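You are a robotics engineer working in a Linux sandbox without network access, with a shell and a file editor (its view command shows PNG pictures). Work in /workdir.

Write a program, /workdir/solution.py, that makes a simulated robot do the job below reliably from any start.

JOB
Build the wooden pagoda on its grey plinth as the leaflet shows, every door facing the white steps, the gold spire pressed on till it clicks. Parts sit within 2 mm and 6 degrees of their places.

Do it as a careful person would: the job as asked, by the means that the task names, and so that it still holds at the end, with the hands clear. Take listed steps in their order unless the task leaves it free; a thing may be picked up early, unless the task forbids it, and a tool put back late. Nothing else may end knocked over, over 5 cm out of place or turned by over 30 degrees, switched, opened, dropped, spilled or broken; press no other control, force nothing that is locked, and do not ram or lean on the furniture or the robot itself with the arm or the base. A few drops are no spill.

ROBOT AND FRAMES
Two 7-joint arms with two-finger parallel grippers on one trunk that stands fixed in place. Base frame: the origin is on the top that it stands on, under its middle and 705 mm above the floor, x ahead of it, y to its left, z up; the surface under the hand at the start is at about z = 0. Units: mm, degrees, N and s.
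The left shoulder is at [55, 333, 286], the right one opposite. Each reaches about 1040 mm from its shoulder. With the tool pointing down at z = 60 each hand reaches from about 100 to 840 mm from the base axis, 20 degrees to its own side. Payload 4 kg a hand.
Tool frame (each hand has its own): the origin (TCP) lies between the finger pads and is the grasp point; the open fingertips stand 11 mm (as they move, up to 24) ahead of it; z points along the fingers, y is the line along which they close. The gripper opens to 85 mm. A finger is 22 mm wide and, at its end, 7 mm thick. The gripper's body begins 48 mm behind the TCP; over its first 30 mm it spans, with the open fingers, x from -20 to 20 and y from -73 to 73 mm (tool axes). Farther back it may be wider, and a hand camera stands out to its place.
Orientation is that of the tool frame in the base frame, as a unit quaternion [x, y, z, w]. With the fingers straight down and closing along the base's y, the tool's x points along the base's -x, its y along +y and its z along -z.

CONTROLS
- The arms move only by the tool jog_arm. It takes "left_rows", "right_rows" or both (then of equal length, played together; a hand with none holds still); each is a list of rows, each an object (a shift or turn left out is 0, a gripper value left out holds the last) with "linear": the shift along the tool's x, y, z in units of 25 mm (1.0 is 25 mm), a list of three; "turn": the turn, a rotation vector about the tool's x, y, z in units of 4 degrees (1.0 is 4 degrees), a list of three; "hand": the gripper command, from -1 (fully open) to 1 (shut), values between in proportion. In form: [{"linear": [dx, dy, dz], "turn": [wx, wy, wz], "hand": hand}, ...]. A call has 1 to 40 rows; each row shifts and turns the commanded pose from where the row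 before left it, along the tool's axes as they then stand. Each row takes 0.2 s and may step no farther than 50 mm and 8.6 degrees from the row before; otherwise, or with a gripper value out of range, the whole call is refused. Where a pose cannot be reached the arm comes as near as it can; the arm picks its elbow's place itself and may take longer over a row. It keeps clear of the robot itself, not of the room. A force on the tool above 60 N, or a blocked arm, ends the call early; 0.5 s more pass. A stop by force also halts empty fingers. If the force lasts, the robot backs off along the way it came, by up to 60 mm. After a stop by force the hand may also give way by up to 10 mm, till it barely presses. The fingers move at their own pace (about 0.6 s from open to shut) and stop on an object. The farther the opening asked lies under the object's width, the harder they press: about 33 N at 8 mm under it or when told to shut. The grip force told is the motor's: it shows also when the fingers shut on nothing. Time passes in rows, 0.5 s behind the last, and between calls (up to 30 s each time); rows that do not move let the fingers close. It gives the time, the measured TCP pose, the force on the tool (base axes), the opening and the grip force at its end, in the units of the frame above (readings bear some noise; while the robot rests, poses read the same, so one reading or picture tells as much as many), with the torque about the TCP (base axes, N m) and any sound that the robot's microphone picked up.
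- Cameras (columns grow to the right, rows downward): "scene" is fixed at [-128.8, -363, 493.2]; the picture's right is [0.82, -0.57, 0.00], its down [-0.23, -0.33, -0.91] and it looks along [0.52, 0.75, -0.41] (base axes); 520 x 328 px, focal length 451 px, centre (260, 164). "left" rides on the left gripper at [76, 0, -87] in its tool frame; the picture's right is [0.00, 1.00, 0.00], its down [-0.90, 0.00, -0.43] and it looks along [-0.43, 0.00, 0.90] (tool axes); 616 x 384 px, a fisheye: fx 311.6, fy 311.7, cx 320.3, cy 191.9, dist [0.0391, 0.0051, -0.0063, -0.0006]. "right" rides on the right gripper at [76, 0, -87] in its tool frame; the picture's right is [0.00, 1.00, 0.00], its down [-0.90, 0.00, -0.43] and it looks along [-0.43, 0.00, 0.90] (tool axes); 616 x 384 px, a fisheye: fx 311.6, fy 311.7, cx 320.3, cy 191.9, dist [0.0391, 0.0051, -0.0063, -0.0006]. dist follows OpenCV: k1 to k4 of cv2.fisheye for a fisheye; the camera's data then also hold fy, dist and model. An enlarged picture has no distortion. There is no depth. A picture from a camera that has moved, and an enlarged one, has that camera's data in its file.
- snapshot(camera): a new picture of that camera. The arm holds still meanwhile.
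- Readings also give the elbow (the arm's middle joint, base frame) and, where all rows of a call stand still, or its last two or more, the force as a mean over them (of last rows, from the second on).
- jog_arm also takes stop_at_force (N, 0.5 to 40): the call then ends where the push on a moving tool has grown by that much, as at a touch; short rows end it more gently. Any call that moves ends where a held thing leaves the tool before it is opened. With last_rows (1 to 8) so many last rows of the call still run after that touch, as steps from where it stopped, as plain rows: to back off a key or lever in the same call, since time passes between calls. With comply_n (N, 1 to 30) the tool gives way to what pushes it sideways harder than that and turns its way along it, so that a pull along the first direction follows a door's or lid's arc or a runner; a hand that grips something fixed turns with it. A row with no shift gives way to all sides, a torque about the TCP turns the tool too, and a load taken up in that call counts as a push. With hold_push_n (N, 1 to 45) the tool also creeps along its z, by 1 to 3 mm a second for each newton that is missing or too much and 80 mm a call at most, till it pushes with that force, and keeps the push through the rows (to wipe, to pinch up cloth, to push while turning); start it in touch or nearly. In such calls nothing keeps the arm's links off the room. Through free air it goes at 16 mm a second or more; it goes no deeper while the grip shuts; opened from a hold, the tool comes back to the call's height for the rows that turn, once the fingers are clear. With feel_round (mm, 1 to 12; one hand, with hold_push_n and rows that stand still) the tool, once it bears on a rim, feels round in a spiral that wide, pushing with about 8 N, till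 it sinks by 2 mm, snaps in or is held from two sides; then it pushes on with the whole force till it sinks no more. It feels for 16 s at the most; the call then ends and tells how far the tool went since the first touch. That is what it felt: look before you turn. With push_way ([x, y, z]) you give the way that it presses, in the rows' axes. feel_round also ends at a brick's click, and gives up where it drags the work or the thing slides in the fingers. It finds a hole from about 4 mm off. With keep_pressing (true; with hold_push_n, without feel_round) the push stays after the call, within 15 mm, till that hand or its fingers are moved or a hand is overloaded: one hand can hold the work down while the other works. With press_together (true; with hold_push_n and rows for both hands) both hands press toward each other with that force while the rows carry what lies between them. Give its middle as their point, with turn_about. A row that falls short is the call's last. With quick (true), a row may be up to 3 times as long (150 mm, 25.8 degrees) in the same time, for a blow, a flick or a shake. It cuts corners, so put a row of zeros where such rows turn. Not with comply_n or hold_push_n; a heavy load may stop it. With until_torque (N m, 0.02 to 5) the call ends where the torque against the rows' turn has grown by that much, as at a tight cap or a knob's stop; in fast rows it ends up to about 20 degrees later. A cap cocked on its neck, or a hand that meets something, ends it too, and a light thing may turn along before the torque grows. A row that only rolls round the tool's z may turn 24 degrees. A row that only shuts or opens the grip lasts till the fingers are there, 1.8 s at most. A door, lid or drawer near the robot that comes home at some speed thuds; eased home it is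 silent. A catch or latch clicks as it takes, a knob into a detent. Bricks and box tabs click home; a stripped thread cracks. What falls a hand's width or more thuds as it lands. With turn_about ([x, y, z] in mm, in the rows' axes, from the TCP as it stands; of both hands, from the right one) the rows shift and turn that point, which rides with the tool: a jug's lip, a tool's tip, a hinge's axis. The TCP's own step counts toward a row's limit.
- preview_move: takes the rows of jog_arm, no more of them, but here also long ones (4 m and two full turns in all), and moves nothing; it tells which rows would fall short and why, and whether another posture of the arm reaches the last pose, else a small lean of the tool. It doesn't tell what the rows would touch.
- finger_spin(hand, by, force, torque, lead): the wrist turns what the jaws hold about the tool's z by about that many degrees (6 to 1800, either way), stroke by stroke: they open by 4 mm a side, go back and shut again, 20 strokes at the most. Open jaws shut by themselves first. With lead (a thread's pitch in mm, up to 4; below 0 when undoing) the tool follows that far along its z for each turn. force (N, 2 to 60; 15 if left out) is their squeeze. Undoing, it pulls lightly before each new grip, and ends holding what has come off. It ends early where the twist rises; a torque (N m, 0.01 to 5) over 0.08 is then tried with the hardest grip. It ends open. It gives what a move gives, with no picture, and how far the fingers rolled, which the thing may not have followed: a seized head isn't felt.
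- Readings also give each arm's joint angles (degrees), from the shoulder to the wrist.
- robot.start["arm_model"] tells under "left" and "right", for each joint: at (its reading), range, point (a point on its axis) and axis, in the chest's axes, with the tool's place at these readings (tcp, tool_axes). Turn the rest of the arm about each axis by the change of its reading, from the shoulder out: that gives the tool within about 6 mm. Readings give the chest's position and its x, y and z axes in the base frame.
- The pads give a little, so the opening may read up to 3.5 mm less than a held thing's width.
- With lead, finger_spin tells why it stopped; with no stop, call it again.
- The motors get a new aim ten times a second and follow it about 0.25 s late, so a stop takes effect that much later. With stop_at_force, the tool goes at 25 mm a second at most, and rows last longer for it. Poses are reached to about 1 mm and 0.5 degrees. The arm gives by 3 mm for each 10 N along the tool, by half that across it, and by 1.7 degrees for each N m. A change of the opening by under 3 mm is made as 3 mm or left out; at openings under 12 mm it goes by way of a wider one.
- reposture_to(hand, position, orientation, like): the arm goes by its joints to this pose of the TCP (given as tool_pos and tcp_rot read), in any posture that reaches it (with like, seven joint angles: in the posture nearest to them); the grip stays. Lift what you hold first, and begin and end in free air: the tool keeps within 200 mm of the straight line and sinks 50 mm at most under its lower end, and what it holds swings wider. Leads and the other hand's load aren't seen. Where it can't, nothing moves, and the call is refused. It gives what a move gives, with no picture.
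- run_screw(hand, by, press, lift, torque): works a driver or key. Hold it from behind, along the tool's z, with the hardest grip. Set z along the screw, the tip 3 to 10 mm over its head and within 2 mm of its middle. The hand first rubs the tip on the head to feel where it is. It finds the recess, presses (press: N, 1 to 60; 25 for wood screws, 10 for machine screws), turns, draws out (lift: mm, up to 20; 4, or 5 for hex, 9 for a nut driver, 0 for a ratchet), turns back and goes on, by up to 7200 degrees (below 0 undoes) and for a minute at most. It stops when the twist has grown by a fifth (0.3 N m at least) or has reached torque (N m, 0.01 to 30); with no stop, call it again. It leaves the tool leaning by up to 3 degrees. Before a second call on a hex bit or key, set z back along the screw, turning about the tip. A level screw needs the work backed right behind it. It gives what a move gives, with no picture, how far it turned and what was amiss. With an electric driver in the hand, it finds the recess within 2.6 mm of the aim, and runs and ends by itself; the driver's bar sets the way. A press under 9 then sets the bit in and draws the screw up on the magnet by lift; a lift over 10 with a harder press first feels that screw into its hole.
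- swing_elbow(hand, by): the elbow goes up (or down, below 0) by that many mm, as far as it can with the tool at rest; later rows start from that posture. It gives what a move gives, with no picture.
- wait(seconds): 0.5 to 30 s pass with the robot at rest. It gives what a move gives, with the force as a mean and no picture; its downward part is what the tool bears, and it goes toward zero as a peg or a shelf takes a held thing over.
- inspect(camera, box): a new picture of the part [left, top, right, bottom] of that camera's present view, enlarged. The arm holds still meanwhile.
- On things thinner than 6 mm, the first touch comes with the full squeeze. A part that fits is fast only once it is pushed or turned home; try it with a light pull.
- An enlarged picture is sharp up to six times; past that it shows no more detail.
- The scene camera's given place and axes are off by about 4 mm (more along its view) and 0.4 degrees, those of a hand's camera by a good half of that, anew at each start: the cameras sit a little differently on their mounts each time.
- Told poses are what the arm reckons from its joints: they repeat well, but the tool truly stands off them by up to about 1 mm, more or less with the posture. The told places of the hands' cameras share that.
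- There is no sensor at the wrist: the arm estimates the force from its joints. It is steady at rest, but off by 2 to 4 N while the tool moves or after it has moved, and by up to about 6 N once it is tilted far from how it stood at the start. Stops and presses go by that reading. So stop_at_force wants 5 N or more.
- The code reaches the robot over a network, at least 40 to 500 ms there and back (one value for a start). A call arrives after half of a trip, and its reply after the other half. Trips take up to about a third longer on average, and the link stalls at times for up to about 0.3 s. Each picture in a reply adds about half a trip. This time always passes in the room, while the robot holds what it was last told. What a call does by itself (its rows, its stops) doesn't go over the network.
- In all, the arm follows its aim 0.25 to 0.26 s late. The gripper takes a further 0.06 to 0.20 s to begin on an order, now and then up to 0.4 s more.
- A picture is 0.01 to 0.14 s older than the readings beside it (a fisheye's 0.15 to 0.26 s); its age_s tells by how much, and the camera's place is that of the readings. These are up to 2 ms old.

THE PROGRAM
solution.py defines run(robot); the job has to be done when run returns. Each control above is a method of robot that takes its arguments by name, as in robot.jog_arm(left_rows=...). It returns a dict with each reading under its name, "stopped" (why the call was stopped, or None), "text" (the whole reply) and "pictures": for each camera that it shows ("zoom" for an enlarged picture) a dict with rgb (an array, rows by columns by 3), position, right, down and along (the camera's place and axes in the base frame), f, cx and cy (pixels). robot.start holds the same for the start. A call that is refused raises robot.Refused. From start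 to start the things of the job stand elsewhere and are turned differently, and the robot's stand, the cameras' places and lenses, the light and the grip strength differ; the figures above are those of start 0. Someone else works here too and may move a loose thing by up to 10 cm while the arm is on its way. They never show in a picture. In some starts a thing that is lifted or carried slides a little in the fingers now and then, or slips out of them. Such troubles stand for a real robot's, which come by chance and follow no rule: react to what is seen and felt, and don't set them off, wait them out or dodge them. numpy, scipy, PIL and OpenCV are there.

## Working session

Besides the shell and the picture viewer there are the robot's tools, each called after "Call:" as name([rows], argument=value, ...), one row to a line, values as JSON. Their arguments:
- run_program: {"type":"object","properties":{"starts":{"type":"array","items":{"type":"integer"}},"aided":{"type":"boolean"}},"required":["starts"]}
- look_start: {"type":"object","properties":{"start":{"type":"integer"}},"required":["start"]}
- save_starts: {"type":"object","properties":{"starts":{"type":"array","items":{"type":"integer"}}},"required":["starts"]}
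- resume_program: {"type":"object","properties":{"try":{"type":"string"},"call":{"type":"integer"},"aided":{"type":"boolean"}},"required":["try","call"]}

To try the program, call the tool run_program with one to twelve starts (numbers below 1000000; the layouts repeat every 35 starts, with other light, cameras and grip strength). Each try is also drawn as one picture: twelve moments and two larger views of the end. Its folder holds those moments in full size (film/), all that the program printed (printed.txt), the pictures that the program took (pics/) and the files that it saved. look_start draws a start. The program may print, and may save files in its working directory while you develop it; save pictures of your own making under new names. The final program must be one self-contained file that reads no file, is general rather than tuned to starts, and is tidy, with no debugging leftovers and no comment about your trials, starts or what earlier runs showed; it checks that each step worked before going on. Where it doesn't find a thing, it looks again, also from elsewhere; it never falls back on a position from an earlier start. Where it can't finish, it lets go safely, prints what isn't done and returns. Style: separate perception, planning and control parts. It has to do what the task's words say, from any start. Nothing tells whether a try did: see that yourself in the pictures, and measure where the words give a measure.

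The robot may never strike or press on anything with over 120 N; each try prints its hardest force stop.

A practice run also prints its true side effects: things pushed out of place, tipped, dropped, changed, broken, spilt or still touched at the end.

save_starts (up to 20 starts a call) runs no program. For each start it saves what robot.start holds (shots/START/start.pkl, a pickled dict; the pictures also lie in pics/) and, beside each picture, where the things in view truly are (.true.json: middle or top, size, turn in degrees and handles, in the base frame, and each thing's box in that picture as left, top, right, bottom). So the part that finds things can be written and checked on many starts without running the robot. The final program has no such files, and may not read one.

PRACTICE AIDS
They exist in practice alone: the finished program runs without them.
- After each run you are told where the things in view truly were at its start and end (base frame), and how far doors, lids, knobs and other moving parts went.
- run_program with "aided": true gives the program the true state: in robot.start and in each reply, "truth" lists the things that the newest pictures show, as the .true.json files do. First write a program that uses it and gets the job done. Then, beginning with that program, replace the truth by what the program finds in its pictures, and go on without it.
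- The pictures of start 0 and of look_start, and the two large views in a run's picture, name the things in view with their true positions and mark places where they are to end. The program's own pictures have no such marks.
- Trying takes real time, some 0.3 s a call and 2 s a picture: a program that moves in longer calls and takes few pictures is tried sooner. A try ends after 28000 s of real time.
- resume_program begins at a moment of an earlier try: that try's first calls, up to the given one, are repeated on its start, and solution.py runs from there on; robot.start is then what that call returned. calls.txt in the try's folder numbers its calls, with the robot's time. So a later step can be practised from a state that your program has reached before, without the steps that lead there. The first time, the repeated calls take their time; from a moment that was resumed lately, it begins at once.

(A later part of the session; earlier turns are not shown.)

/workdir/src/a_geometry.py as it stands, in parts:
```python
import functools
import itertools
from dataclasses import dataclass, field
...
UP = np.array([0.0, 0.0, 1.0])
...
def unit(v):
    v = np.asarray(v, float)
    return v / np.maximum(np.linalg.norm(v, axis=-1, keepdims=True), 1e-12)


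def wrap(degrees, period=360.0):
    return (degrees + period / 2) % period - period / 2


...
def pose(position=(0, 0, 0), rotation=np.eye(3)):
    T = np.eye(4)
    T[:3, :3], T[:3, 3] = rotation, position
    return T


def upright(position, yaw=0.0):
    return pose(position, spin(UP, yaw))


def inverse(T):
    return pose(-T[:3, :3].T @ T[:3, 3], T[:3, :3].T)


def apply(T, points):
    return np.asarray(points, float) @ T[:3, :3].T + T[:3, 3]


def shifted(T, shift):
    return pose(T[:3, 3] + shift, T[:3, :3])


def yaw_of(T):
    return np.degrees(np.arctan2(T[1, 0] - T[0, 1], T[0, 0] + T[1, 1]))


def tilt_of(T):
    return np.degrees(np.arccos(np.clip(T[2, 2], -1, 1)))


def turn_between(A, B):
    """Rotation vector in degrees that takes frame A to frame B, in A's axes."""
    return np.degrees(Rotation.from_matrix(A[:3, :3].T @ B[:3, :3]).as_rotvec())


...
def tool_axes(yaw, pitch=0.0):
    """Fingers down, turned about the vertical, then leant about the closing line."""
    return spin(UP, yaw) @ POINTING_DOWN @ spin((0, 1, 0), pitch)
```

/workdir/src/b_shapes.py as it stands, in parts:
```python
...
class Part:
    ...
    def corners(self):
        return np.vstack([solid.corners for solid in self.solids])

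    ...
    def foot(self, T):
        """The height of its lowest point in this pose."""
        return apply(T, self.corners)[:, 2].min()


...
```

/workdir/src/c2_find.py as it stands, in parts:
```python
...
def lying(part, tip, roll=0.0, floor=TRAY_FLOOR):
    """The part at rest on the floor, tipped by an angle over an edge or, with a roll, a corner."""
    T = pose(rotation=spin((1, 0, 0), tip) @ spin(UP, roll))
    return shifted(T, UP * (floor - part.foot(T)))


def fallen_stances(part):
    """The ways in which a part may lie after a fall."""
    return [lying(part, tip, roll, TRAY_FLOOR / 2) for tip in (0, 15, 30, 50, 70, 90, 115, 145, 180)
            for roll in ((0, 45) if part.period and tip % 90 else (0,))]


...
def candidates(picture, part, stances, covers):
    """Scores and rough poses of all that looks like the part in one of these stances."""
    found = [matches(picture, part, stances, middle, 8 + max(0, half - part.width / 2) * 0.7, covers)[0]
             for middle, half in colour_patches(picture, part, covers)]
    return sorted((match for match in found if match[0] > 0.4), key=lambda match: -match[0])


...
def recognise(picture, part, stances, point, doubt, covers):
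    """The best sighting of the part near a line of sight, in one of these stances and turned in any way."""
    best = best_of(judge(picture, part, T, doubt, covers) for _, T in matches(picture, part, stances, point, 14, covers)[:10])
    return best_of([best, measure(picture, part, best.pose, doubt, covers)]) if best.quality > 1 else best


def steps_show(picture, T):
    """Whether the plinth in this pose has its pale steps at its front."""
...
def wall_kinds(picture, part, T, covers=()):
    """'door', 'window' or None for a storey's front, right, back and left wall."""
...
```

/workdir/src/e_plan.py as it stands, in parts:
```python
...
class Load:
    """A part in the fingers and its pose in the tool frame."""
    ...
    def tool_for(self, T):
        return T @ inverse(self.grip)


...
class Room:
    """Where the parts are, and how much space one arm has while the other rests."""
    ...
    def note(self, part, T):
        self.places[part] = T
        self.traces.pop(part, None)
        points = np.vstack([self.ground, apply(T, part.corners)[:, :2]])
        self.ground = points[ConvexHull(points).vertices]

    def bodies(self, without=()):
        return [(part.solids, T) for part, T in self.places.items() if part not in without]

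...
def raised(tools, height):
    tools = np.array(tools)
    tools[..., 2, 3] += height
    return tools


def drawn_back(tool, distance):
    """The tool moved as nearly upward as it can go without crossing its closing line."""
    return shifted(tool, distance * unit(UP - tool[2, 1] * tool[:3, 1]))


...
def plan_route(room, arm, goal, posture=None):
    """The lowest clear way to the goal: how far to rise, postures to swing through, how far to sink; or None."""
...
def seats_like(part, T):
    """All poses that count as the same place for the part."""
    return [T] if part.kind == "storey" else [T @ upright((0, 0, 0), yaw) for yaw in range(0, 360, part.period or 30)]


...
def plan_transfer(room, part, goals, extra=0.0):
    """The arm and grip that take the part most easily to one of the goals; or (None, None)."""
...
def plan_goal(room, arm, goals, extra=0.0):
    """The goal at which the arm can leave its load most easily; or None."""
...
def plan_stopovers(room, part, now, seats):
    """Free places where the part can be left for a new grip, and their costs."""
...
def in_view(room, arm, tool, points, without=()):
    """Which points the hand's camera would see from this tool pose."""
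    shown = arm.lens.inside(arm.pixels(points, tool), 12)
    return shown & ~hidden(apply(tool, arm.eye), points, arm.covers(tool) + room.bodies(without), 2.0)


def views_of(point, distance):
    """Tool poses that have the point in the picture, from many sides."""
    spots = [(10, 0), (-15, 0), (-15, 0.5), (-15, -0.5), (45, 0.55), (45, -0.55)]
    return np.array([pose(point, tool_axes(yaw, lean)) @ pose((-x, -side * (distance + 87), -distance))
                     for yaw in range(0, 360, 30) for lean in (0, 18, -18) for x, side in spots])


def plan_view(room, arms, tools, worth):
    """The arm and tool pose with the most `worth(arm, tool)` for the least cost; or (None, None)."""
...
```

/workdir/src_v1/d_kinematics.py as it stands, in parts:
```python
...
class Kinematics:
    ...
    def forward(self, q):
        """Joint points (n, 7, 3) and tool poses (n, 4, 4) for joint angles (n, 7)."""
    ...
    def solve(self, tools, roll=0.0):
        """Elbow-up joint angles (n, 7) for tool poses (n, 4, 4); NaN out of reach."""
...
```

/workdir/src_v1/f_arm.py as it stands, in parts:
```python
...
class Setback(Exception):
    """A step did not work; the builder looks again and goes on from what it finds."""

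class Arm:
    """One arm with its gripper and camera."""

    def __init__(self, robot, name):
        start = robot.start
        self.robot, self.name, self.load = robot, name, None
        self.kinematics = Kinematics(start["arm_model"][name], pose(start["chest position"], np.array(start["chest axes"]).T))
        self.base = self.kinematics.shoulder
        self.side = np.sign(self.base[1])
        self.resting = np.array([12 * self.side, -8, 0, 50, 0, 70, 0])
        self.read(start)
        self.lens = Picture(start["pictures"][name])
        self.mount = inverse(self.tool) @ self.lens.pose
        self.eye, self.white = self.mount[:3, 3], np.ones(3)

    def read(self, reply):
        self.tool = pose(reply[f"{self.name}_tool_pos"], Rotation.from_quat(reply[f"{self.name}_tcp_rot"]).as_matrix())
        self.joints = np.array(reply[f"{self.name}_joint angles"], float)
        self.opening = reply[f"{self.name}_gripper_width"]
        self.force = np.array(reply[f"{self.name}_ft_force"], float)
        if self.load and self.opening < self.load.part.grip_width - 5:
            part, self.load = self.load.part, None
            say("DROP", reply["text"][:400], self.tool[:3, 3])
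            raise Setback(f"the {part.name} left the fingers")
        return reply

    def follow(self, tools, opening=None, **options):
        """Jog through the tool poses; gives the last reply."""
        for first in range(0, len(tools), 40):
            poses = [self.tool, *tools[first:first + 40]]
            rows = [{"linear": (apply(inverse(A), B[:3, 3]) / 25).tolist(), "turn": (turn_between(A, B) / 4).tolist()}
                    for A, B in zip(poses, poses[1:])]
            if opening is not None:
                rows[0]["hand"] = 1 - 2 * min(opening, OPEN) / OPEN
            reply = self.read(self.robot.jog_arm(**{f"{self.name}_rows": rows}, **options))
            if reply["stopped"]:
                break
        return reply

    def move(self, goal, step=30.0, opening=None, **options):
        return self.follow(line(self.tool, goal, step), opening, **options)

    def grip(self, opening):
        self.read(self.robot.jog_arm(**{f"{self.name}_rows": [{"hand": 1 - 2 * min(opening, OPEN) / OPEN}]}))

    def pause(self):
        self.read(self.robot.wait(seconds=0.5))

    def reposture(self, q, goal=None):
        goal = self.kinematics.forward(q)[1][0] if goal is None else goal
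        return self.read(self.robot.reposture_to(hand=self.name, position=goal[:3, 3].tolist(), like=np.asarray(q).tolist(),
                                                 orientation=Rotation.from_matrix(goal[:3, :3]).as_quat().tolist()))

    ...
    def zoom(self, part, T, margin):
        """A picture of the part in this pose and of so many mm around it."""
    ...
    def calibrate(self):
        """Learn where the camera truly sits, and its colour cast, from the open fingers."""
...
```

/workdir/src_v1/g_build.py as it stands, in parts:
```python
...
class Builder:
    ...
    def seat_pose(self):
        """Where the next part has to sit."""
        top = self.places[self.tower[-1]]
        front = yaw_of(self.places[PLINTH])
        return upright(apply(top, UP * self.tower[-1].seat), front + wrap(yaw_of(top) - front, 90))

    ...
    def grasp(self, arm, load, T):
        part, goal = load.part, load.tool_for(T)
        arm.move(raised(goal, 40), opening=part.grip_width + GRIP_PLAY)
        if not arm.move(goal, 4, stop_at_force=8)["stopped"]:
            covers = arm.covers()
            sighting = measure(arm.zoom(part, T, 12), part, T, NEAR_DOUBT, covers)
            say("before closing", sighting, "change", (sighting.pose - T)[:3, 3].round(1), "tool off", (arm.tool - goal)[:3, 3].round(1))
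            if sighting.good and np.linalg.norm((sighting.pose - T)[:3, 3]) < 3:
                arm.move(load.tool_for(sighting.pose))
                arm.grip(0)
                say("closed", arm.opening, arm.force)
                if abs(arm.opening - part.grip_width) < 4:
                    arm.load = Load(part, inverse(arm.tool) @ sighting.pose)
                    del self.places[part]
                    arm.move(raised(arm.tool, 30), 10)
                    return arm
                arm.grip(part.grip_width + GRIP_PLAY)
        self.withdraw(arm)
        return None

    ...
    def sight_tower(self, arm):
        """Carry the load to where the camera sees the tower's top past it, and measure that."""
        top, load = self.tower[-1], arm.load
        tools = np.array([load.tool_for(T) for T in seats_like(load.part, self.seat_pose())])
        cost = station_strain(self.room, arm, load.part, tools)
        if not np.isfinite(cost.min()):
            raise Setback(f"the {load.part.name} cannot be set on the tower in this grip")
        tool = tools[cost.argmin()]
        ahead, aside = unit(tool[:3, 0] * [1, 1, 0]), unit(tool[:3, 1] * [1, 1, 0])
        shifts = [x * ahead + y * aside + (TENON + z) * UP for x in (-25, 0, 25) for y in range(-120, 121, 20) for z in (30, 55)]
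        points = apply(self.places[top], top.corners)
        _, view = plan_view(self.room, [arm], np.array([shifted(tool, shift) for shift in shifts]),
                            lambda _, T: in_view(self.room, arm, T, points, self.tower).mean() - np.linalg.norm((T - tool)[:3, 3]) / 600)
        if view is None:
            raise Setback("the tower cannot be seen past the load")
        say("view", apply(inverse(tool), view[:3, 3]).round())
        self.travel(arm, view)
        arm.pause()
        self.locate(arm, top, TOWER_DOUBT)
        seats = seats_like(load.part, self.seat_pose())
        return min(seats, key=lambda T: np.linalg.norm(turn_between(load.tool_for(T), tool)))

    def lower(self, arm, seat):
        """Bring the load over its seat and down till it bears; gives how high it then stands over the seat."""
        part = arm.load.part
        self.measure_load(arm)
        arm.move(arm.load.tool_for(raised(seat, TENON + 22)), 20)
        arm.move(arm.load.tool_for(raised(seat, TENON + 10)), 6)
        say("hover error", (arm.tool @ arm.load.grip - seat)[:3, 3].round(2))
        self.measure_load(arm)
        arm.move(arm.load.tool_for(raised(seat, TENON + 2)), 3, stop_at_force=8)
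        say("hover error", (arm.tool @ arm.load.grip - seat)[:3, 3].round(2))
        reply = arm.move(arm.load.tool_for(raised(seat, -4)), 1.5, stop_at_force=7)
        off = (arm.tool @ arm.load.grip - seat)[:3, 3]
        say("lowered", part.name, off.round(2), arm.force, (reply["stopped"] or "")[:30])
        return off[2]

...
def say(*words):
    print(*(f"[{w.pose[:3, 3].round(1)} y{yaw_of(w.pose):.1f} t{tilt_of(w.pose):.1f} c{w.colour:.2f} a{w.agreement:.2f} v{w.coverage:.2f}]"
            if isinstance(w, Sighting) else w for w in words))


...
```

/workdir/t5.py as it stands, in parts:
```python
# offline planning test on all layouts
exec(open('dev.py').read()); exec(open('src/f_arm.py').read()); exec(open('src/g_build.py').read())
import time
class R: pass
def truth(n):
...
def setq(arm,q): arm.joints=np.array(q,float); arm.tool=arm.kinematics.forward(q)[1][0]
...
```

```bash
cd /workdir && grep -h "heard" runs/01[1-4]*/printed.txt | cut -c1-300 | head -5
python - <<'E'
def sub(path, old, new, count=1):
    s=open(path).read(); assert old in s,(path,old); open(path,'w').write(s.replace(old,new,count))
p='src/f_arm.py'
sub(p,'''class Arm:
''','''class Slip(Setback):
    """A part has left the fingers."""

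    def __init__(self, part, T):
        super().__init__(f"the {part.name} slipped out of the fingers")
        self.part, self.pose = part, T


class Arm:
''')
sub(p,'''        self.robot, self.name, self.load = robot, name, None
''','''        self.robot, self.name, self.load, self.heard = robot, name, None, ""
''')
s=open(p).read()
a=s.index('        self.force = '); b=s.index('    def follow')
s=s[:a]+'''        self.heard += str(reply.get("heard") or "")
        say_reply(reply)
        if self.load and self.opening < 5:
            load, self.load = self.load, None
            raise Slip(load.part, self.tool @ load.grip)
        return reply

    @property
    def carried(self):
        """The pose of the part in the fingers."""
        return self.tool @ self.load.grip

'''+s[b:]
s=s.replace('''    def grip(self, opening):''','''    def feel_in(self, push):
        """Feel round with the load till it sinks, pressing straight down."""
        self.follow([self.tool] * 10, hold_push_n=push, feel_round=4, push_way=(-self.tool[2, :3]).tolist())

    def grip(self, opening):''')
open(p,'w').write(s)
E
cat > src/g_move.py <<'E'


class Mover:
    """Takes the arms through free air, one at a time."""

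    def __init__(self, robot):
        self.arms = [Arm(robot, name) for name in ("left", "right")]
        self.room = Room(self.arms)

    def travel(self, arm, goal, posture=None):
        for other in self.arms:
            if other is not arm and posture is None:
                self.rest(other)
        self.room.tried.append(goal)
        route = plan_route(self.room, arm, goal, posture)
        if route is None:
            raise Setback(f"there is no clear way for the {arm.name} arm")
        up, postures, down = route
        legs = [functools.partial(arm.reposture, q) for q in postures[:-1]]
        legs.append(functools.partial(arm.reposture, postures[-1], raised(goal, down)))
        if up:
            legs.insert(0, functools.partial(arm.move, raised(arm.tool, up)))
        if down:
            legs.append(functools.partial(arm.move, goal))
        for leg in legs:
            stopped = leg()["stopped"]
            if stopped:
                arm.pause()
                self.room.headroom += 30
                raise Setback(f"the {arm.name} arm was stopped ({stopped})")
        self.room.tried.pop()

    def rest(self, arm):
        if np.abs(arm.joints - arm.resting).max() > 10:
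            self.travel(arm, arm.kinematics.forward(arm.resting)[1][0], arm.resting)

    def unfold(self):
        """Raise both hands inward over the work, and only there turn their cameras round."""
        for arm in sorted(self.arms, key=lambda one: abs(one.tool[1, 3])):
            posture = arm.kinematics.solve(pose((330, 240 * arm.side, 565), tool_axes(180, 12)))[0]
            arm.reposture([*posture[:6], np.clip(arm.joints[6], -165, 165)])
            arm.reposture(posture)
            arm.pause()
            any(arm.calibrate() for _ in range(3))

    @staticmethod
    def withdraw(arm):
        """Draw the empty fingers off a part, up to where the camera sees it whole."""
        arm.move(drawn_back(arm.tool, 35), 15)
        arm.move(raised(arm.tool, LOOK_HEIGHT - 35), opening=OPEN)
E
cat > src/g_scout.py <<'E'


# How far a guess may be off: three shifts (mm) and three turns (degrees)
FAR_DOUBT = (8, 8, 2, 0, 0, 5)
NEAR_DOUBT = (6, 6, 1.5, 0.3, 0.3, 5)
LOOSE_DOUBT = (5, 5, 5, 5, 5, 5)
FALLEN_DOUBT = (8, 8, 8, 12, 12, 12)
HELD_DOUBT = (4, 1, 3, 0.7, 8, 0.7)
TILES = ([10, 0, 240, 250], [205, 0, 435, 250], [400, 0, 616, 250])


class Scout:
    """Points the cameras, and keeps the room's record of the parts up to date."""

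    def __init__(self, mover):
        self.mover, self.room, self.places = mover, mover.room, mover.room.places
        self.walls = {}

    def lose(self, part, T):
        self.places.pop(part, None)
        self.walls.pop(part, None)
        self.room.traces[part] = T

    def record(self, part, T, picture, covers):
        if tilt_of(T) < 2.5:
            T = upright(T[:3, 3], yaw_of(T))
            if part is not PLINTH and T[2, 3] < TRAY_FLOOR + 4:
                self.room.spots[part] = T
        self.room.note(part, T)
        if part.kind == "storey":
            self.note_walls(part, wall_kinds(picture, part, T, covers))

    def note_walls(self, part, kinds):
        """Add to what is known of a storey's walls; once its door is known, its pose has that in front."""
        known = self.walls.get(part, kinds)
        if all(None in pair or pair[0] == pair[1] for pair in zip(kinds, known)):
            kinds = [new or old for new, old in zip(kinds, known)]
        if kinds.count("window") == 3:
            kinds = [kind or "door" for kind in kinds]
        say("walls", part.name, kinds)
        if kinds.count("door") == 1:
            self.places[part] = self.places[part] @ upright((0, 0, 0), 90 * kinds.index("door"))
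            kinds = ["door", "window", "window", "window"]
        self.walls[part] = [None] * 4 if kinds.count("door") > 1 or kinds.count("window") > 3 else kinds

    def knows_front(self, part):
        return part.kind != "storey" or self.walls.get(part, [None])[0] == "door"

    def stances(self, part, any_way):
        """How the part may lie: as it was laid out, or any way at all, also on the tower."""
        if part is PLINTH or not any_way:
            return [lying(part, 0, floor=0 if part is PLINTH else TRAY_FLOOR)]
        trace = self.room.traces.get(part)
        ledges = [T[2, 3] + other.seat for other, T in self.places.items()
                  if trace is not None and np.linalg.norm((T - trace)[:2, 3]) < 130 and (other is PLINTH or T[2, 3] > 20)]
        return fallen_stances(part) + [lying(part, tip, floor=z) for z in ledges for tip in (0, 20, 90)]

    def scan(self, arm, wanted, any_way=False):
        """Look for the wanted parts in all that the camera sees from where it is."""
        covers = arm.covers() + self.room.bodies()
        leads = [(score, part, apply(T, part.middle), T) for picture in map(arm.picture, TILES) for part in wanted
                 for score, T in candidates(picture, part, self.stances(part, any_way), covers)]
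        tried = []
        for score, part, point, T in sorted(leads, key=lambda lead: -lead[0]):
            if part in self.places or any(colour == part.colour and np.linalg.norm(point - old) < 20 for colour, old in tried):
                continue
            if any(np.linalg.norm(point - apply(place, other.middle)) < min(other.width / 2, 22 if any_way else 99)
                   for other, place in self.places.items()):
                continue
            if any(np.linalg.norm(point[:2] - one.base[:2]) < 60 for one in self.mover.arms) or not 0 < point[0] < 900:
                continue
            tried.append((part.colour, point))
            picture = arm.zoom(part, T, 25)
            doubt = FALLEN_DOUBT if any_way and part is not PLINTH else FAR_DOUBT
            found = [(one, recognise(picture, one, self.stances(one, any_way), point, doubt, covers))
                     for one in wanted if one.kind == part.kind and one not in self.places]
            part, sighting = max(found, key=lambda pair: pair[1].quality)
            say("lead", round(score, 2), part.name, sighting)
            if sighting.good and (part is not PLINTH or steps_show(picture, sighting.pose)):
                self.record(part, sighting.pose, picture, covers)

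    def survey(self):
        """Find the whole kit from the hands' places over it."""
        for arm in self.mover.arms:
            missing = [part for part in KIT if part not in self.places]
            if missing:
                self.scan(arm, missing)

    def search(self, part):
        """Look for a part from one place after another, first where it was last."""
        trace = self.room.traces.get(part)
        lookouts = [] if trace is None else [(trace[:3, 3] * [1, 1, 0], distance) for distance in (220, 260, 400)]
        lookouts += [(np.array([x, y, 0]), 420) for y in (0, 300, -300, 600, -600) for x in (220, 430)]
        for point, distance in lookouts:
            patch = point + [(x, y, TRAY_RIM) for x in range(-120, 121, 40) for y in range(-120, 121, 40)]
            arm, tool = plan_view(self.room, self.mover.arms, views_of(point, distance),
                                  lambda one, T: in_view(self.room, one, T, patch).mean())
            if arm is None:
                continue
            self.mover.travel(arm, tool)
            self.room.tried.append(tool)
            arm.pause()
            self.scan(arm, [one for one in KIT if one not in self.places and one.kind == part.kind], any_way=True)
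            if part in self.places:
                return
        raise Setback(f"the {part.name} is nowhere to be seen")

    def locate(self, arm, part, doubt=None):
        """Measure a resting part afresh from where the hand is; it may have been moved."""
        guess = self.places[part]
        doubt = doubt or (LOOSE_DOUBT if tilt_of(guess) > 1 else NEAR_DOUBT)
        covers = arm.covers() + self.room.bodies([part])
        picture = arm.zoom(part, guess, 14)
        sighting = measure(picture, part, guess, doubt, covers)
        if not sighting.good:
            say("first fit", part.name, sighting)
            self.lose(part, guess)
            covers = arm.covers() + self.room.bodies()
            for _, T in candidates(arm.zoom(part, guess, 130), part, [guess], covers)[:3]:
                picture = arm.zoom(part, T, 20)
                sighting = recognise(picture, part, [guess], apply(T, part.middle), doubt, covers)
                say("second fit", part.name, sighting)
                if sighting.good and (part is not PLINTH or steps_show(picture, sighting.pose)):
                    break
            else:
                self.room.tried.append(arm.tool)
                raise Setback(f"the {part.name} is not where it was")
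        say("located", part.name, sighting, "change", (sighting.pose - guess)[:3, 3].round(1))
        self.record(part, sighting.pose, picture, covers)
        return self.places[part]

    def find_door(self, part):
        """Look at a storey's unseen walls till its door is known."""
        for _ in range(5):
            if self.knows_front(part):
                return
            T, known = self.places[part], self.walls.get(part, [None] * 4)
            walls = [T @ upright((0, 0, 0), 90 * k) @ pose((0, -part.width / 2, 0)) for k in range(4) if known[k] is None]

            def worth(arm, tool):
                count = 0
                for wall in walls:
                    points = apply(wall, [(x * part.width, 0, z) for x in (-0.5, 0.5) for z in (2, 34)])
                    facing = unit(apply(tool, arm.eye) - wall[:3, 3]) @ -wall[:3, 1]
                    count += facing > 0.28 and in_view(self.room, arm, tool, points, [part]).all()
                return count / 2

            arm, tool = plan_view(self.room, self.mover.arms, views_of(apply(T, part.middle), 130), worth)
            if arm is None:
                break
            self.mover.travel(arm, tool)
            self.room.tried.append(tool)
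            self.locate(arm, part)
        if not self.knows_front(part):
            raise Setback(f"the door of the {part.name} was not seen")

    @staticmethod
    def measure_load(arm):
        """Measure how the part sits in the fingers."""
        part, covers = arm.load.part, arm.covers(load=False)
        picture = arm.zoom(part, arm.carried, 14)
        guess = arm.carried
        sighting = measure(picture, part, guess, HELD_DOUBT, covers, arm.tool[:3, :3])
        if not sighting.good:
            say("first held", part.name, sighting)
            sighting = measure(picture, part, guess, np.multiply(HELD_DOUBT, 2.5), covers, arm.tool[:3, :3])
        say("held", part.name, sighting, "change", (apply(inverse(arm.tool), sighting.pose[:3, 3]) - arm.load.grip[:3, 3]).round(1),
            (inverse(arm.tool)[:3, :3] @ guess[:3, :3] @ turn_between(guess, sighting.pose)).round(1))
        if sighting.good:
            arm.load = Load(part, inverse(arm.tool) @ sighting.pose)
        else:
            arm.pause()
        return sighting.good
E
rm src/g_build.py; cat > src/h_build.py <<'E'


PATIENCE = 10                   # setbacks that one part may cost
SPIRE_PUSHES = (14, 22, 30, 40)


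class Builder:
    """Puts the parts on the tower in the leaflet's order, and checks each one."""

    def __init__(self, robot):
        self.troubles = (Setback, robot.Refused)
        self.mover = Mover(robot)
        self.scout = Scout(self.mover)
        self.arms, self.room, self.places = self.mover.arms, self.mover.room, self.mover.room.places
        self.tower = [PLINTH]
        self.front = 0.0
        self.clicked = False

    # ----- the tower -----
    def seat(self):
        """Where the next part has to sit."""
        top = self.tower[-1]
        return upright(self.places[top][:3, 3] + UP * top.seat, self.front)

    def note_tower(self):
        """Set the whole tower by where its top part was last seen, unless that has come off."""
        top = self.tower[-1]
        T, height = self.places[top], sum(part.seat for part in self.tower[:-1])
        if top is not PLINTH and (abs(T[2, 3] - height) > 6 or tilt_of(T) > 4):
            self.tower.pop()
            raise Setback(f"the {top.name} no longer sits on the tower")
        if top.period:
            self.front += wrap(yaw_of(T) - self.front, top.period)
        for k, part in enumerate(self.tower):
            self.room.note(part, upright(T[:3, 3] - UP * sum(one.seat for one in self.tower[k:-1]), self.front))
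            if part.kind == "storey":
                self.scout.walls[part] = ["door", "window", "window", "window"]

    def sits(self, part):
        """Whether the part, as last seen, is home on top of the tower and faces the right way."""
        T = self.places[part]
        off = (T - self.seat())[:3, 3]
        turn = wrap(yaw_of(T) - self.front, 360 if part.kind == "storey" else part.period) if part.period else 0
        return (np.linalg.norm(off[:2]) < 5 and abs(off[2]) < 3 and tilt_of(T) < 3 and abs(turn) < 6
                and self.scout.knows_front(part) and (part is not SPIRE or self.clicked))

    # ----- taking and leaving -----
    def stopovers(self, part, now):
        return plan_stopovers(self.room, part, now, seats_like(part, self.seat()))

    def fetch(self, part):
        """Take the part in a grip that suits its seat or, failing that, a place for a new grip."""
        before = self.places[part]
        arm = None
        if self.scout.knows_front(part):
            arm, load = plan_transfer(self.room, part, seats_like(part, self.seat()))
        if arm is None:
            arm, load = plan_transfer(self.room, part, *self.stopovers(part, before))
        if arm is None:
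            self.scout.lose(part, before)
            raise Setback(f"no hand can take the {part.name} as it lies")
        say("plan", part.name, arm.name, "lean", round(tilt_of(load.grip)) - 180)
        self.mover.travel(arm, raised(load.tool_for(before), LOOK_HEIGHT))
        T = self.scout.locate(arm, part)
        if np.linalg.norm((T - before)[:3, 3]) < 15 and np.linalg.norm(turn_between(before, T)) < 10:
            self.grasp(arm, load, T)

    def grasp(self, arm, load, T):
        part, goal = load.part, load.tool_for(T)
        self.room.tried.append(goal)
        arm.move(drawn_back(goal, 40), opening=part.grip_width + GRIP_PLAY)
        arm.move(goal, 4, stop_at_force=8)
        if np.linalg.norm((arm.tool - goal)[:3, 3]) > 4:
            raise Setback(f"the fingers met something on their way to the {part.name}")
        sighting = measure(arm.zoom(part, T, 12), part, T, LOOSE_DOUBT if tilt_of(T) > 1 else NEAR_DOUBT, arm.covers())
        say("before closing", sighting, "change", (sighting.pose - T)[:3, 3].round(1), "tool off", (arm.tool - goal)[:3, 3].round(1))
        if not sighting.good or np.linalg.norm((sighting.pose - T)[:3, 3]) > 4:
            raise Setback(f"the {part.name} is not between the fingers")
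        arm.move(load.tool_for(sighting.pose))
        arm.grip(0)
        if abs(arm.opening - part.grip_width) > 4:
            arm.grip(part.grip_width + GRIP_PLAY)
            raise Setback(f"the fingers did not close on the walls of the {part.name}")
        self.room.tried.pop()
        del self.places[part]
        arm.load = Load(part, inverse(arm.tool) @ sighting.pose)
        if not arm.move(raised(arm.tool, 30), 10)["stopped"]:
            self.scout.measure_load(arm)

    def release(self, arm):
        """Let go of the load, draw off and see how it has come to rest."""
        part = arm.load.part
        self.room.note(part, arm.carried)
        arm.load = None
        arm.grip(part.grip_width + GRIP_PLAY)
        self.mover.withdraw(arm)
        self.scout.locate(arm, part, LOOSE_DOUBT)

    def set_down(self, arm):
        """Lower the load straight down till something bears it, and let go."""
        arm.move(raised(arm.tool, -arm.load.part.foot(arm.carried) - 8), 2.5, stop_at_force=7)
        self.release(arm)

    def put_aside(self, arm):
        goal = plan_goal(self.room, arm, *self.stopovers(arm.load.part, arm.carried))
        if goal is None:
            goal = plan_goal(self.room, arm, [upright(spot[:3, 3], yaw) @ pose((0, 0, -arm.load.part.foot(pose(rotation=arm.carried[:3, :3]))), arm.carried[:3, :3])
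                                              for spot in self.room.spots.values() for yaw in range(0, 360, 30)])
        if goal is None:
            raise Setback(f"there is no place for the {arm.load.part.name}")
        say("aside", arm.load.part.name, goal[:3, 3].round(), round(yaw_of(goal)), round(tilt_of(goal)))
        self.mover.travel(arm, arm.load.tool_for(raised(goal, 35)))
        self.scout.measure_load(arm)
        arm.move(arm.load.tool_for(raised(goal, 15)), 8)
        self.set_down(arm)

    # ----- mounting -----
    def sight_tower(self, arm, seat):
        """Carry the load to where the camera sees the tower's top past it, and measure that."""
        top, tool = self.tower[-1], arm.load.tool_for(seat)
        aside = unit(tool[:3, 1] * [1, 1, 0])
        ahead = np.cross(aside, UP)
        shifts = [x * ahead + y * aside + (TENON + z) * UP for x in (-30, 0, 30) for y in range(-120, 121, 20) for z in (30, 55)]
        body, peg = (apply(self.places[top], points) for points in (top.shell, top.corners[top.corners[:, 2] >= top.seat]))

        def worth(_, T):
            seen = [in_view(self.room, arm, T, points, self.tower).mean() for points in (body, peg)]
            return min(seen[0], 0.8) + seen[1] - np.linalg.norm((T - tool)[:3, 3]) / 400

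        _, view = plan_view(self.room, [arm], np.array([shifted(tool, shift) for shift in shifts]), worth)
        if view is None:
            raise Setback("the tower cannot be seen past the load")
        say("view", apply(inverse(tool), view[:3, 3]).round())
        self.mover.travel(arm, view)
        arm.pause()
        self.scout.locate(arm, top)
        self.note_tower()

    def insert(self, arm, seat):
        """Bring the load over its seat and down onto it; whether it went home."""
        def height():
            return arm.carried[2, 3] - seat[2, 3]

        for clear, step in ((22, 20), (10, 6)):
            arm.move(arm.load.tool_for(raised(seat, TENON + clear)), step)
        if not self.scout.measure_load(arm):
            return False
        arm.heard = ""
        reply = arm.move(arm.load.tool_for(raised(seat, TENON + 2)), 3, stop_at_force=8)
        say("hover error", (arm.carried - seat)[:3, 3].round(2))
        if not reply["stopped"]:
            reply = arm.move(arm.load.tool_for(raised(seat, -7)), 1.5, stop_at_force=8)
        say("lowered", arm.load.part.name, (arm.carried - seat)[:3, 3].round(2), (reply["stopped"] or "")[:30])
        if not reply["stopped"]:
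            return False
        if 3 < height() < TENON + 3 and not arm.heard:
            arm.feel_in(11)
            say("felt", (arm.carried - seat)[:3, 3].round(2))
        if arm.load.part is SPIRE:
            return height() < 5 and self.press_spire(arm)
        return abs(height()) < 3

    def press_spire(self, arm):
        """Press ever harder till the spire clicks."""
        for push in SPIRE_PUSHES:
            if not re.search("snap|click", arm.heard):
                arm.move(raised(arm.tool, -0.4 * push - 5), 1.0, stop_at_force=push)
                say("pressed", push, (arm.carried - self.seat())[:3, 3].round(2))
        self.clicked = bool(re.search("snap|click", arm.heard))
        return self.clicked

    def mount(self, arm):
        """Set the load on the tower; False if that cannot be done in this grip."""
        part = arm.load.part
        for _ in range(4):
            seat = plan_goal(self.room, arm, seats_like(part, self.seat()))
            if seat is None or not self.scout.knows_front(part):
                return False
            before = self.seat()
            self.sight_tower(arm, seat)
            if np.linalg.norm((self.seat() - before)[:3, 3]) > 15 or not self.scout.measure_load(arm):
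                continue
            if self.insert(arm, self.seat() @ inverse(before) @ seat):
                self.release(arm)
                return True
            arm.move(raised(arm.tool, 30), 10)
        return False

    # ----- the whole job -----
    def step(self):
        """Do the next thing that the state of the work calls for."""
        top, part = self.tower[-1], KIT[len(self.tower)]
        holder = next((arm for arm in self.arms if arm.load), None)
        if holder:
            if holder.load.part is not part or top not in self.places or not self.mount(holder):
                self.put_aside(holder)
        elif top not in self.places:
            self.scout.search(top)
            self.note_tower()
        elif part not in self.places:
            self.scout.search(part)
        elif self.sits(part):
            say("SEATED", part.name, (self.places[part] - self.seat())[:3, 3].round(1), round(wrap(yaw_of(self.places[part]) - self.front, 90), 1))
            self.tower.append(part)
            self.note_tower()
            self.room.tried.clear()
        elif not self.scout.knows_front(part) and tilt_of(self.places[part]) < 15:
            self.scout.find_door(part)
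        else:
            self.fetch(part)

    def recover(self, trouble):
        """Take note of a lost part, and get the hands clear of whatever they were at."""
        if isinstance(trouble, Slip):
            self.scout.lose(trouble.part, lying(trouble.part, 0) + pose(trouble.pose[:3, 3] * [1, 1, 0]) - np.eye(4))
        for arm in self.arms:
            if arm.load is None and arm.opening < OPEN - 3:
                self.mover.withdraw(arm)

    def build(self):
        self.mover.unfold()
        self.scout.survey()
        if PLINTH in self.places:
            self.note_tower()
        steps, trouble = collections.Counter(), None
        while len(self.tower) < len(KIT) and steps[len(self.tower)] < 30:
            steps[len(self.tower)] += 1
            try:
                if trouble:
                    trouble, pending = None, trouble
                    self.recover(pending)
                self.step()
            except self.troubles as setback:
                print(f"Setback: {setback}.")
                steps[len(self.tower)] += 2
                trouble = setback
        for arm in self.arms:
            if arm.load:
                self.set_down(arm)
            self.mover.rest(arm)
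        missing = [part.name for part in KIT[len(self.tower):]]
        print(f"Not done: the {', the '.join(missing)}." if missing else "The pagoda is built.")


def say(*words):
    print(*(f"[{w.pose[:3, 3].round(1)} y{yaw_of(w.pose):.1f} t{tilt_of(w.pose):.1f} c{w.colour:.2f} a{w.agreement:.2f} v{w.coverage:.2f}]"
            if isinstance(w, Sighting) else w for w in words))


def say_reply(reply):
    if reply.get("heard") or (reply.get("stopped") and "grown" not in reply["stopped"]):
        print("  reply", reply.get("clock"), reply.get("heard"), str(reply.get("stopped"))[:200])


def run(robot):
    np.set_printoptions(suppress=True, precision=2, linewidth=200)
    Builder(robot).build()
E
sed -i 's/^import functools$/import collections\nimport functools/; s/^import itertools$/import itertools\nimport re/' src/a_geometry.py
cat > z_debug.py <<'E'

import pickle, sys, time
_measure = measure


def measure(picture, part, guess, doubt, covers, axes=np.eye(3)):
    s = _measure(picture, part, guess, doubt, covers, axes)
    pickle.dump(dict(n=picture.number, eye=picture.eye, white=picture.white, part=part.name, guess=guess, pose=s.pose, doubt=doubt, axes=axes,
                     who=sys._getframe(1).f_code.co_name, tool=picture.tool, opening=picture.opening, q=(s.colour, s.agreement, s.coverage)), open("fits.pkl", "ab"))
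    return s


_picture = Arm.picture
_pictures = [0]


def _numbered(self, box):
    p = _picture(self, box)
    p.number, p.white, p.tool, p.opening = _pictures[0], self.white, self.tool, self.opening
    _pictures[0] += 1
    return p


Arm.picture = _numbered
_run = run


def run(robot):
    try:
        _run(robot)
    except Setback as e:
        print("SETBACK", e)
    print("cpu", round(time.process_time()))
    print("\n" * 3 + " " * 2000)
E
./mk.sh; sed -i 's/^exec(open(.dev.py.).read()).*/exec(open("dev.py").read()); exec("".join(open(f).read() for f in sorted(glob.glob("src\/[f-h]*.py"))))/' t5.py; python - <<'E'
s=open('/workdir/t5.py').read()
s=s[:s.index('    rest={')]+'''    b.note_tower(); out=[]
    for p in LEAFLET_ORDER: b.room.spots[p]=b.places[p]
    for p in LEAFLET_ORDER:
        for a in b.arms: setq(a,a.resting); a.opening=85; a.load=None
        seat=b.seat(); seats=seats_like(p,seat); via=''
        arm,load=plan_transfer(b.room,p,seats)
        if arm is None:
            arm,load=plan_transfer(b.room,p,*b.stopovers(p,b.places[p])); via='via'
            if arm: 
                arm.load=load; b.places[p]=plan_goal(b.room,arm,*b.stopovers(p,b.places[p])); arm.load=None
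                arm,load=plan_transfer(b.room,p,seats)
        if arm:
            pick=load.tool_for(b.places[p]); r1=plan_route(b.room,arm,raised(pick,70))
            del b.places[p]; arm.load=load; arm.opening=p.grip_width; setq(arm,arm.kinematics.solve(raised(pick,30))[0])
            tool=load.tool_for(plan_goal(b.room,arm,seats))
            r2=plan_route(b.room,arm,raised(tool,40))
            b.places[p]=seat; arm.load=None; arm.opening=85; setq(arm,arm.kinematics.solve(raised(tool,70))[0])
            r3=plan_route(b.room,arm,arm.kinematics.forward(arm.resting)[1][0],arm.resting)
            out.append(f"{via}{arm.name[0]}{180-tilt_of(load.grip):.0f}"+''.join('' if x else f'!{k}' for k,x in enumerate((r1,r2,r3)))+(f"^{r2[0]:.0f},{r2[2]:.0f}" if r2 else ''))
        else: out.append('NONE')
        b.places[p]=seat; b.tower.append(p)
    print(n,' '.join(f'{o:11s}' for o in out),round(time.time()-t0,1),flush=True)
'''
open('/workdir/t5.py','w').write(s)
E
timeout 570 python t5.py
```

```text
start 370.0 [323.5, -71.1, 237.2] [0.959, 0.284, 0.008, -0.002] [1.3, -0.3, -1.8] [-0.08, 0.32, 0.1] 20.1 ['heard: snap', "stopped in row 9 (right hand): the force on the tool changed by as much as was asked; the commanded pose now lies on the row's line, as far along as the tool got"]
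11 388.0 [324.3, -70.9, 237.0] [-0.8, -0.3, 8.0] 20.1 ['heard: snap'] ['heard']
1600 solution.pyTraceback (most recent call last):
  File "/workdir/t5.py", line 12, in <module>
    r=R(); r.start=pickle.load(open(f'shots/{n}/start.pkl','rb')); b=Builder(r); tr=truth(n); t0=time.time()
                                                                     ~~~~~~~^^^
  File "<string>", line 349, in __init__
AttributeError: 'R' object has no attribute 'Refused'
```

```bash
cd /workdir && sed -i 's/^class R: pass/class R: Refused=ValueError/' t5.py && timeout 570 python t5.py
```

```text
0 l7^22,0     l0^43,0     l21^79,0    l0^102,0    l7^109,0    l0^162,0    l0^53,0     0.5
1 r0^23,0     r0^13,0     l0^51,0     r0^102,0    l0^50,0     r0^132,0    r0^0,0      0.4
2 l14^21,0    l7^12,0     l28^80,0    l7^101,0    r35^169,0   l0^102,0    l0^0,0      0.5
3 l21^21,0    l14^41,0    r0^81,0     r0^102,0    r0^110,0    l0^102,0    l0^0,0      0.4
4 l0^23,0     l0^13,0     l21^49,0    l0^102,0    l7^79,0     l0^162,0    l0^53,0     0.4
5 l14^21,0    l14^11,0    r21^109,0   l0^102,0    l0^110,0    l0^102,0    l0^0,0      0.4
6 r0^23,0     r0^0,0      l0^81,0     r0^102,0    l0^80,0     l0^132,0    r0^0,0      0.4
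7 r0^53,0     r0^0,0      l0^51,0     r0^102,0    l0^50,0     r0^132,0    r0^0,0      0.4
8 r0^23,0     r0^13,0     l0^81,0     r0^102,0    l0^80,0     r0^102,0    r0^0,0      0.4
9 l7^22,0     l0^13,0     l7^80,0     l0^102,0    l0^110,0    l0^162,0    l0^53,0     0.4
10 r0^0,0      r0^13,0     l0^51,0     l0^72,0     l0^50,0     l0^162,0    r0^0,0      0.4
11 r0^0,0      r0^0,0      l0^51,0     r0^102,0    l0^50,0     r0^102,0    r0^0,0      0.4
12 r0^23,0     r0^13,0     l0^81,0     r0^102,0    l0^80,0     r0^132,0    r0^0,0      0.4
13 r0^0,0      r0^0,0      l0^51,0     r0^102,0    l0^20,0     r0^132,0    r0^0,0      0.4
14 l21^0,0     l14^11,0    l21^79,0    l0^102,0    l7^109,0    l0^132,0    l0^0,0      0.4
15 l0^53,0     l0^13,0     l28^79,0    l0^102,0    l14^108,0   l0^162,0    l0^0,0      0.4
16 l21^21,23   l14^11,0    r14^80,0    l0^72,0     l0^110,0    l0^102,0    l0^0,0      0.4
17 r0^0,0      r0^0,0      l0^51,0     r0^102,0    l0^50,0     r0^42,0     r0^0,0      0.4
18 l7^22,0     l0^13,0     l35^80,0    l7^101,0    l21^108,0   l0^132,0    l0^0,0      0.4
19 r0^0,0      r0^0,0      l0^51,0     r0^102,0    l0^50,0     r0^72,0     r0^0,0      0.4
20 l0^23,0     l0^13,0     r14^80,0    l0^102,0    l7^109,0    l0^132,0    l0^0,0      0.4
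21 l14^0,0     l7^12,0     r21^109,0   l0^102,0    l7^109,0    l0^72,0     l0^0,0      0.4
22 l0^23,0     l0^0,0      l28^79,0    l7^101,0    l28^138,0   l0^162,0    l0^53,0     0.4
23 r0^23,0     r0^13,0     l0^51,0     r0^102,0    l0^50,0     r0^132,0    r0^0,0      0.4
24 l28^51,0    l7^42,0     r0^81,0     r0^102,0    l0^80,0     l0^162,0    l0^53,0     0.4
25 r0^0,0      r0^13,0     l0^51,0     r0^102,0    l0^80,0     r0^162,0    r0^23,0     0.4
26 r0^23,0     r0^0,0      l0^51,0     r0^102,0    l0^80,0     r0^132,0    r0^0,0      0.4
27 r0^0,0      r0^0,0      l0^51,0     r0^102,0    l0^50,0     r0^72,0     r0^0,0      0.4
28 l14^0,0     l7^12,0     r14^80,0    l0^102,0    l0^110,0    l0^102,0    l0^0,0      0.4
29 vial21^0,0  l14^41,0    r0^21,53    r7^101,0    r7^79,0     l0^132,0    l0^23,0     0.6
30 l14^0,0     l0^0,0      l42^53,0    l7^101,0    l28^108,0   l0^132,0    l0^0,0      0.5
31 r0^0,0      r0^0,0      l0^51,0     l0^72,0     l0^0,0      l0^162,0    r0^0,0      0.4
32 r0^23,0     r0^13,0     l0^51,0     r0^102,0    l0^50,0     r0^132,0    r0^0,0      0.4
33 l0^53,0     l0^13,0     l21^79,0    l0^102,0    l14^108,0   l0^162,0    l0^0,0      0.4
34 l7^22,0     l0^13,0     l21^79,0    l0^102,0    l14^138,0   l0^132,0    l0^0,0      0.4
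```

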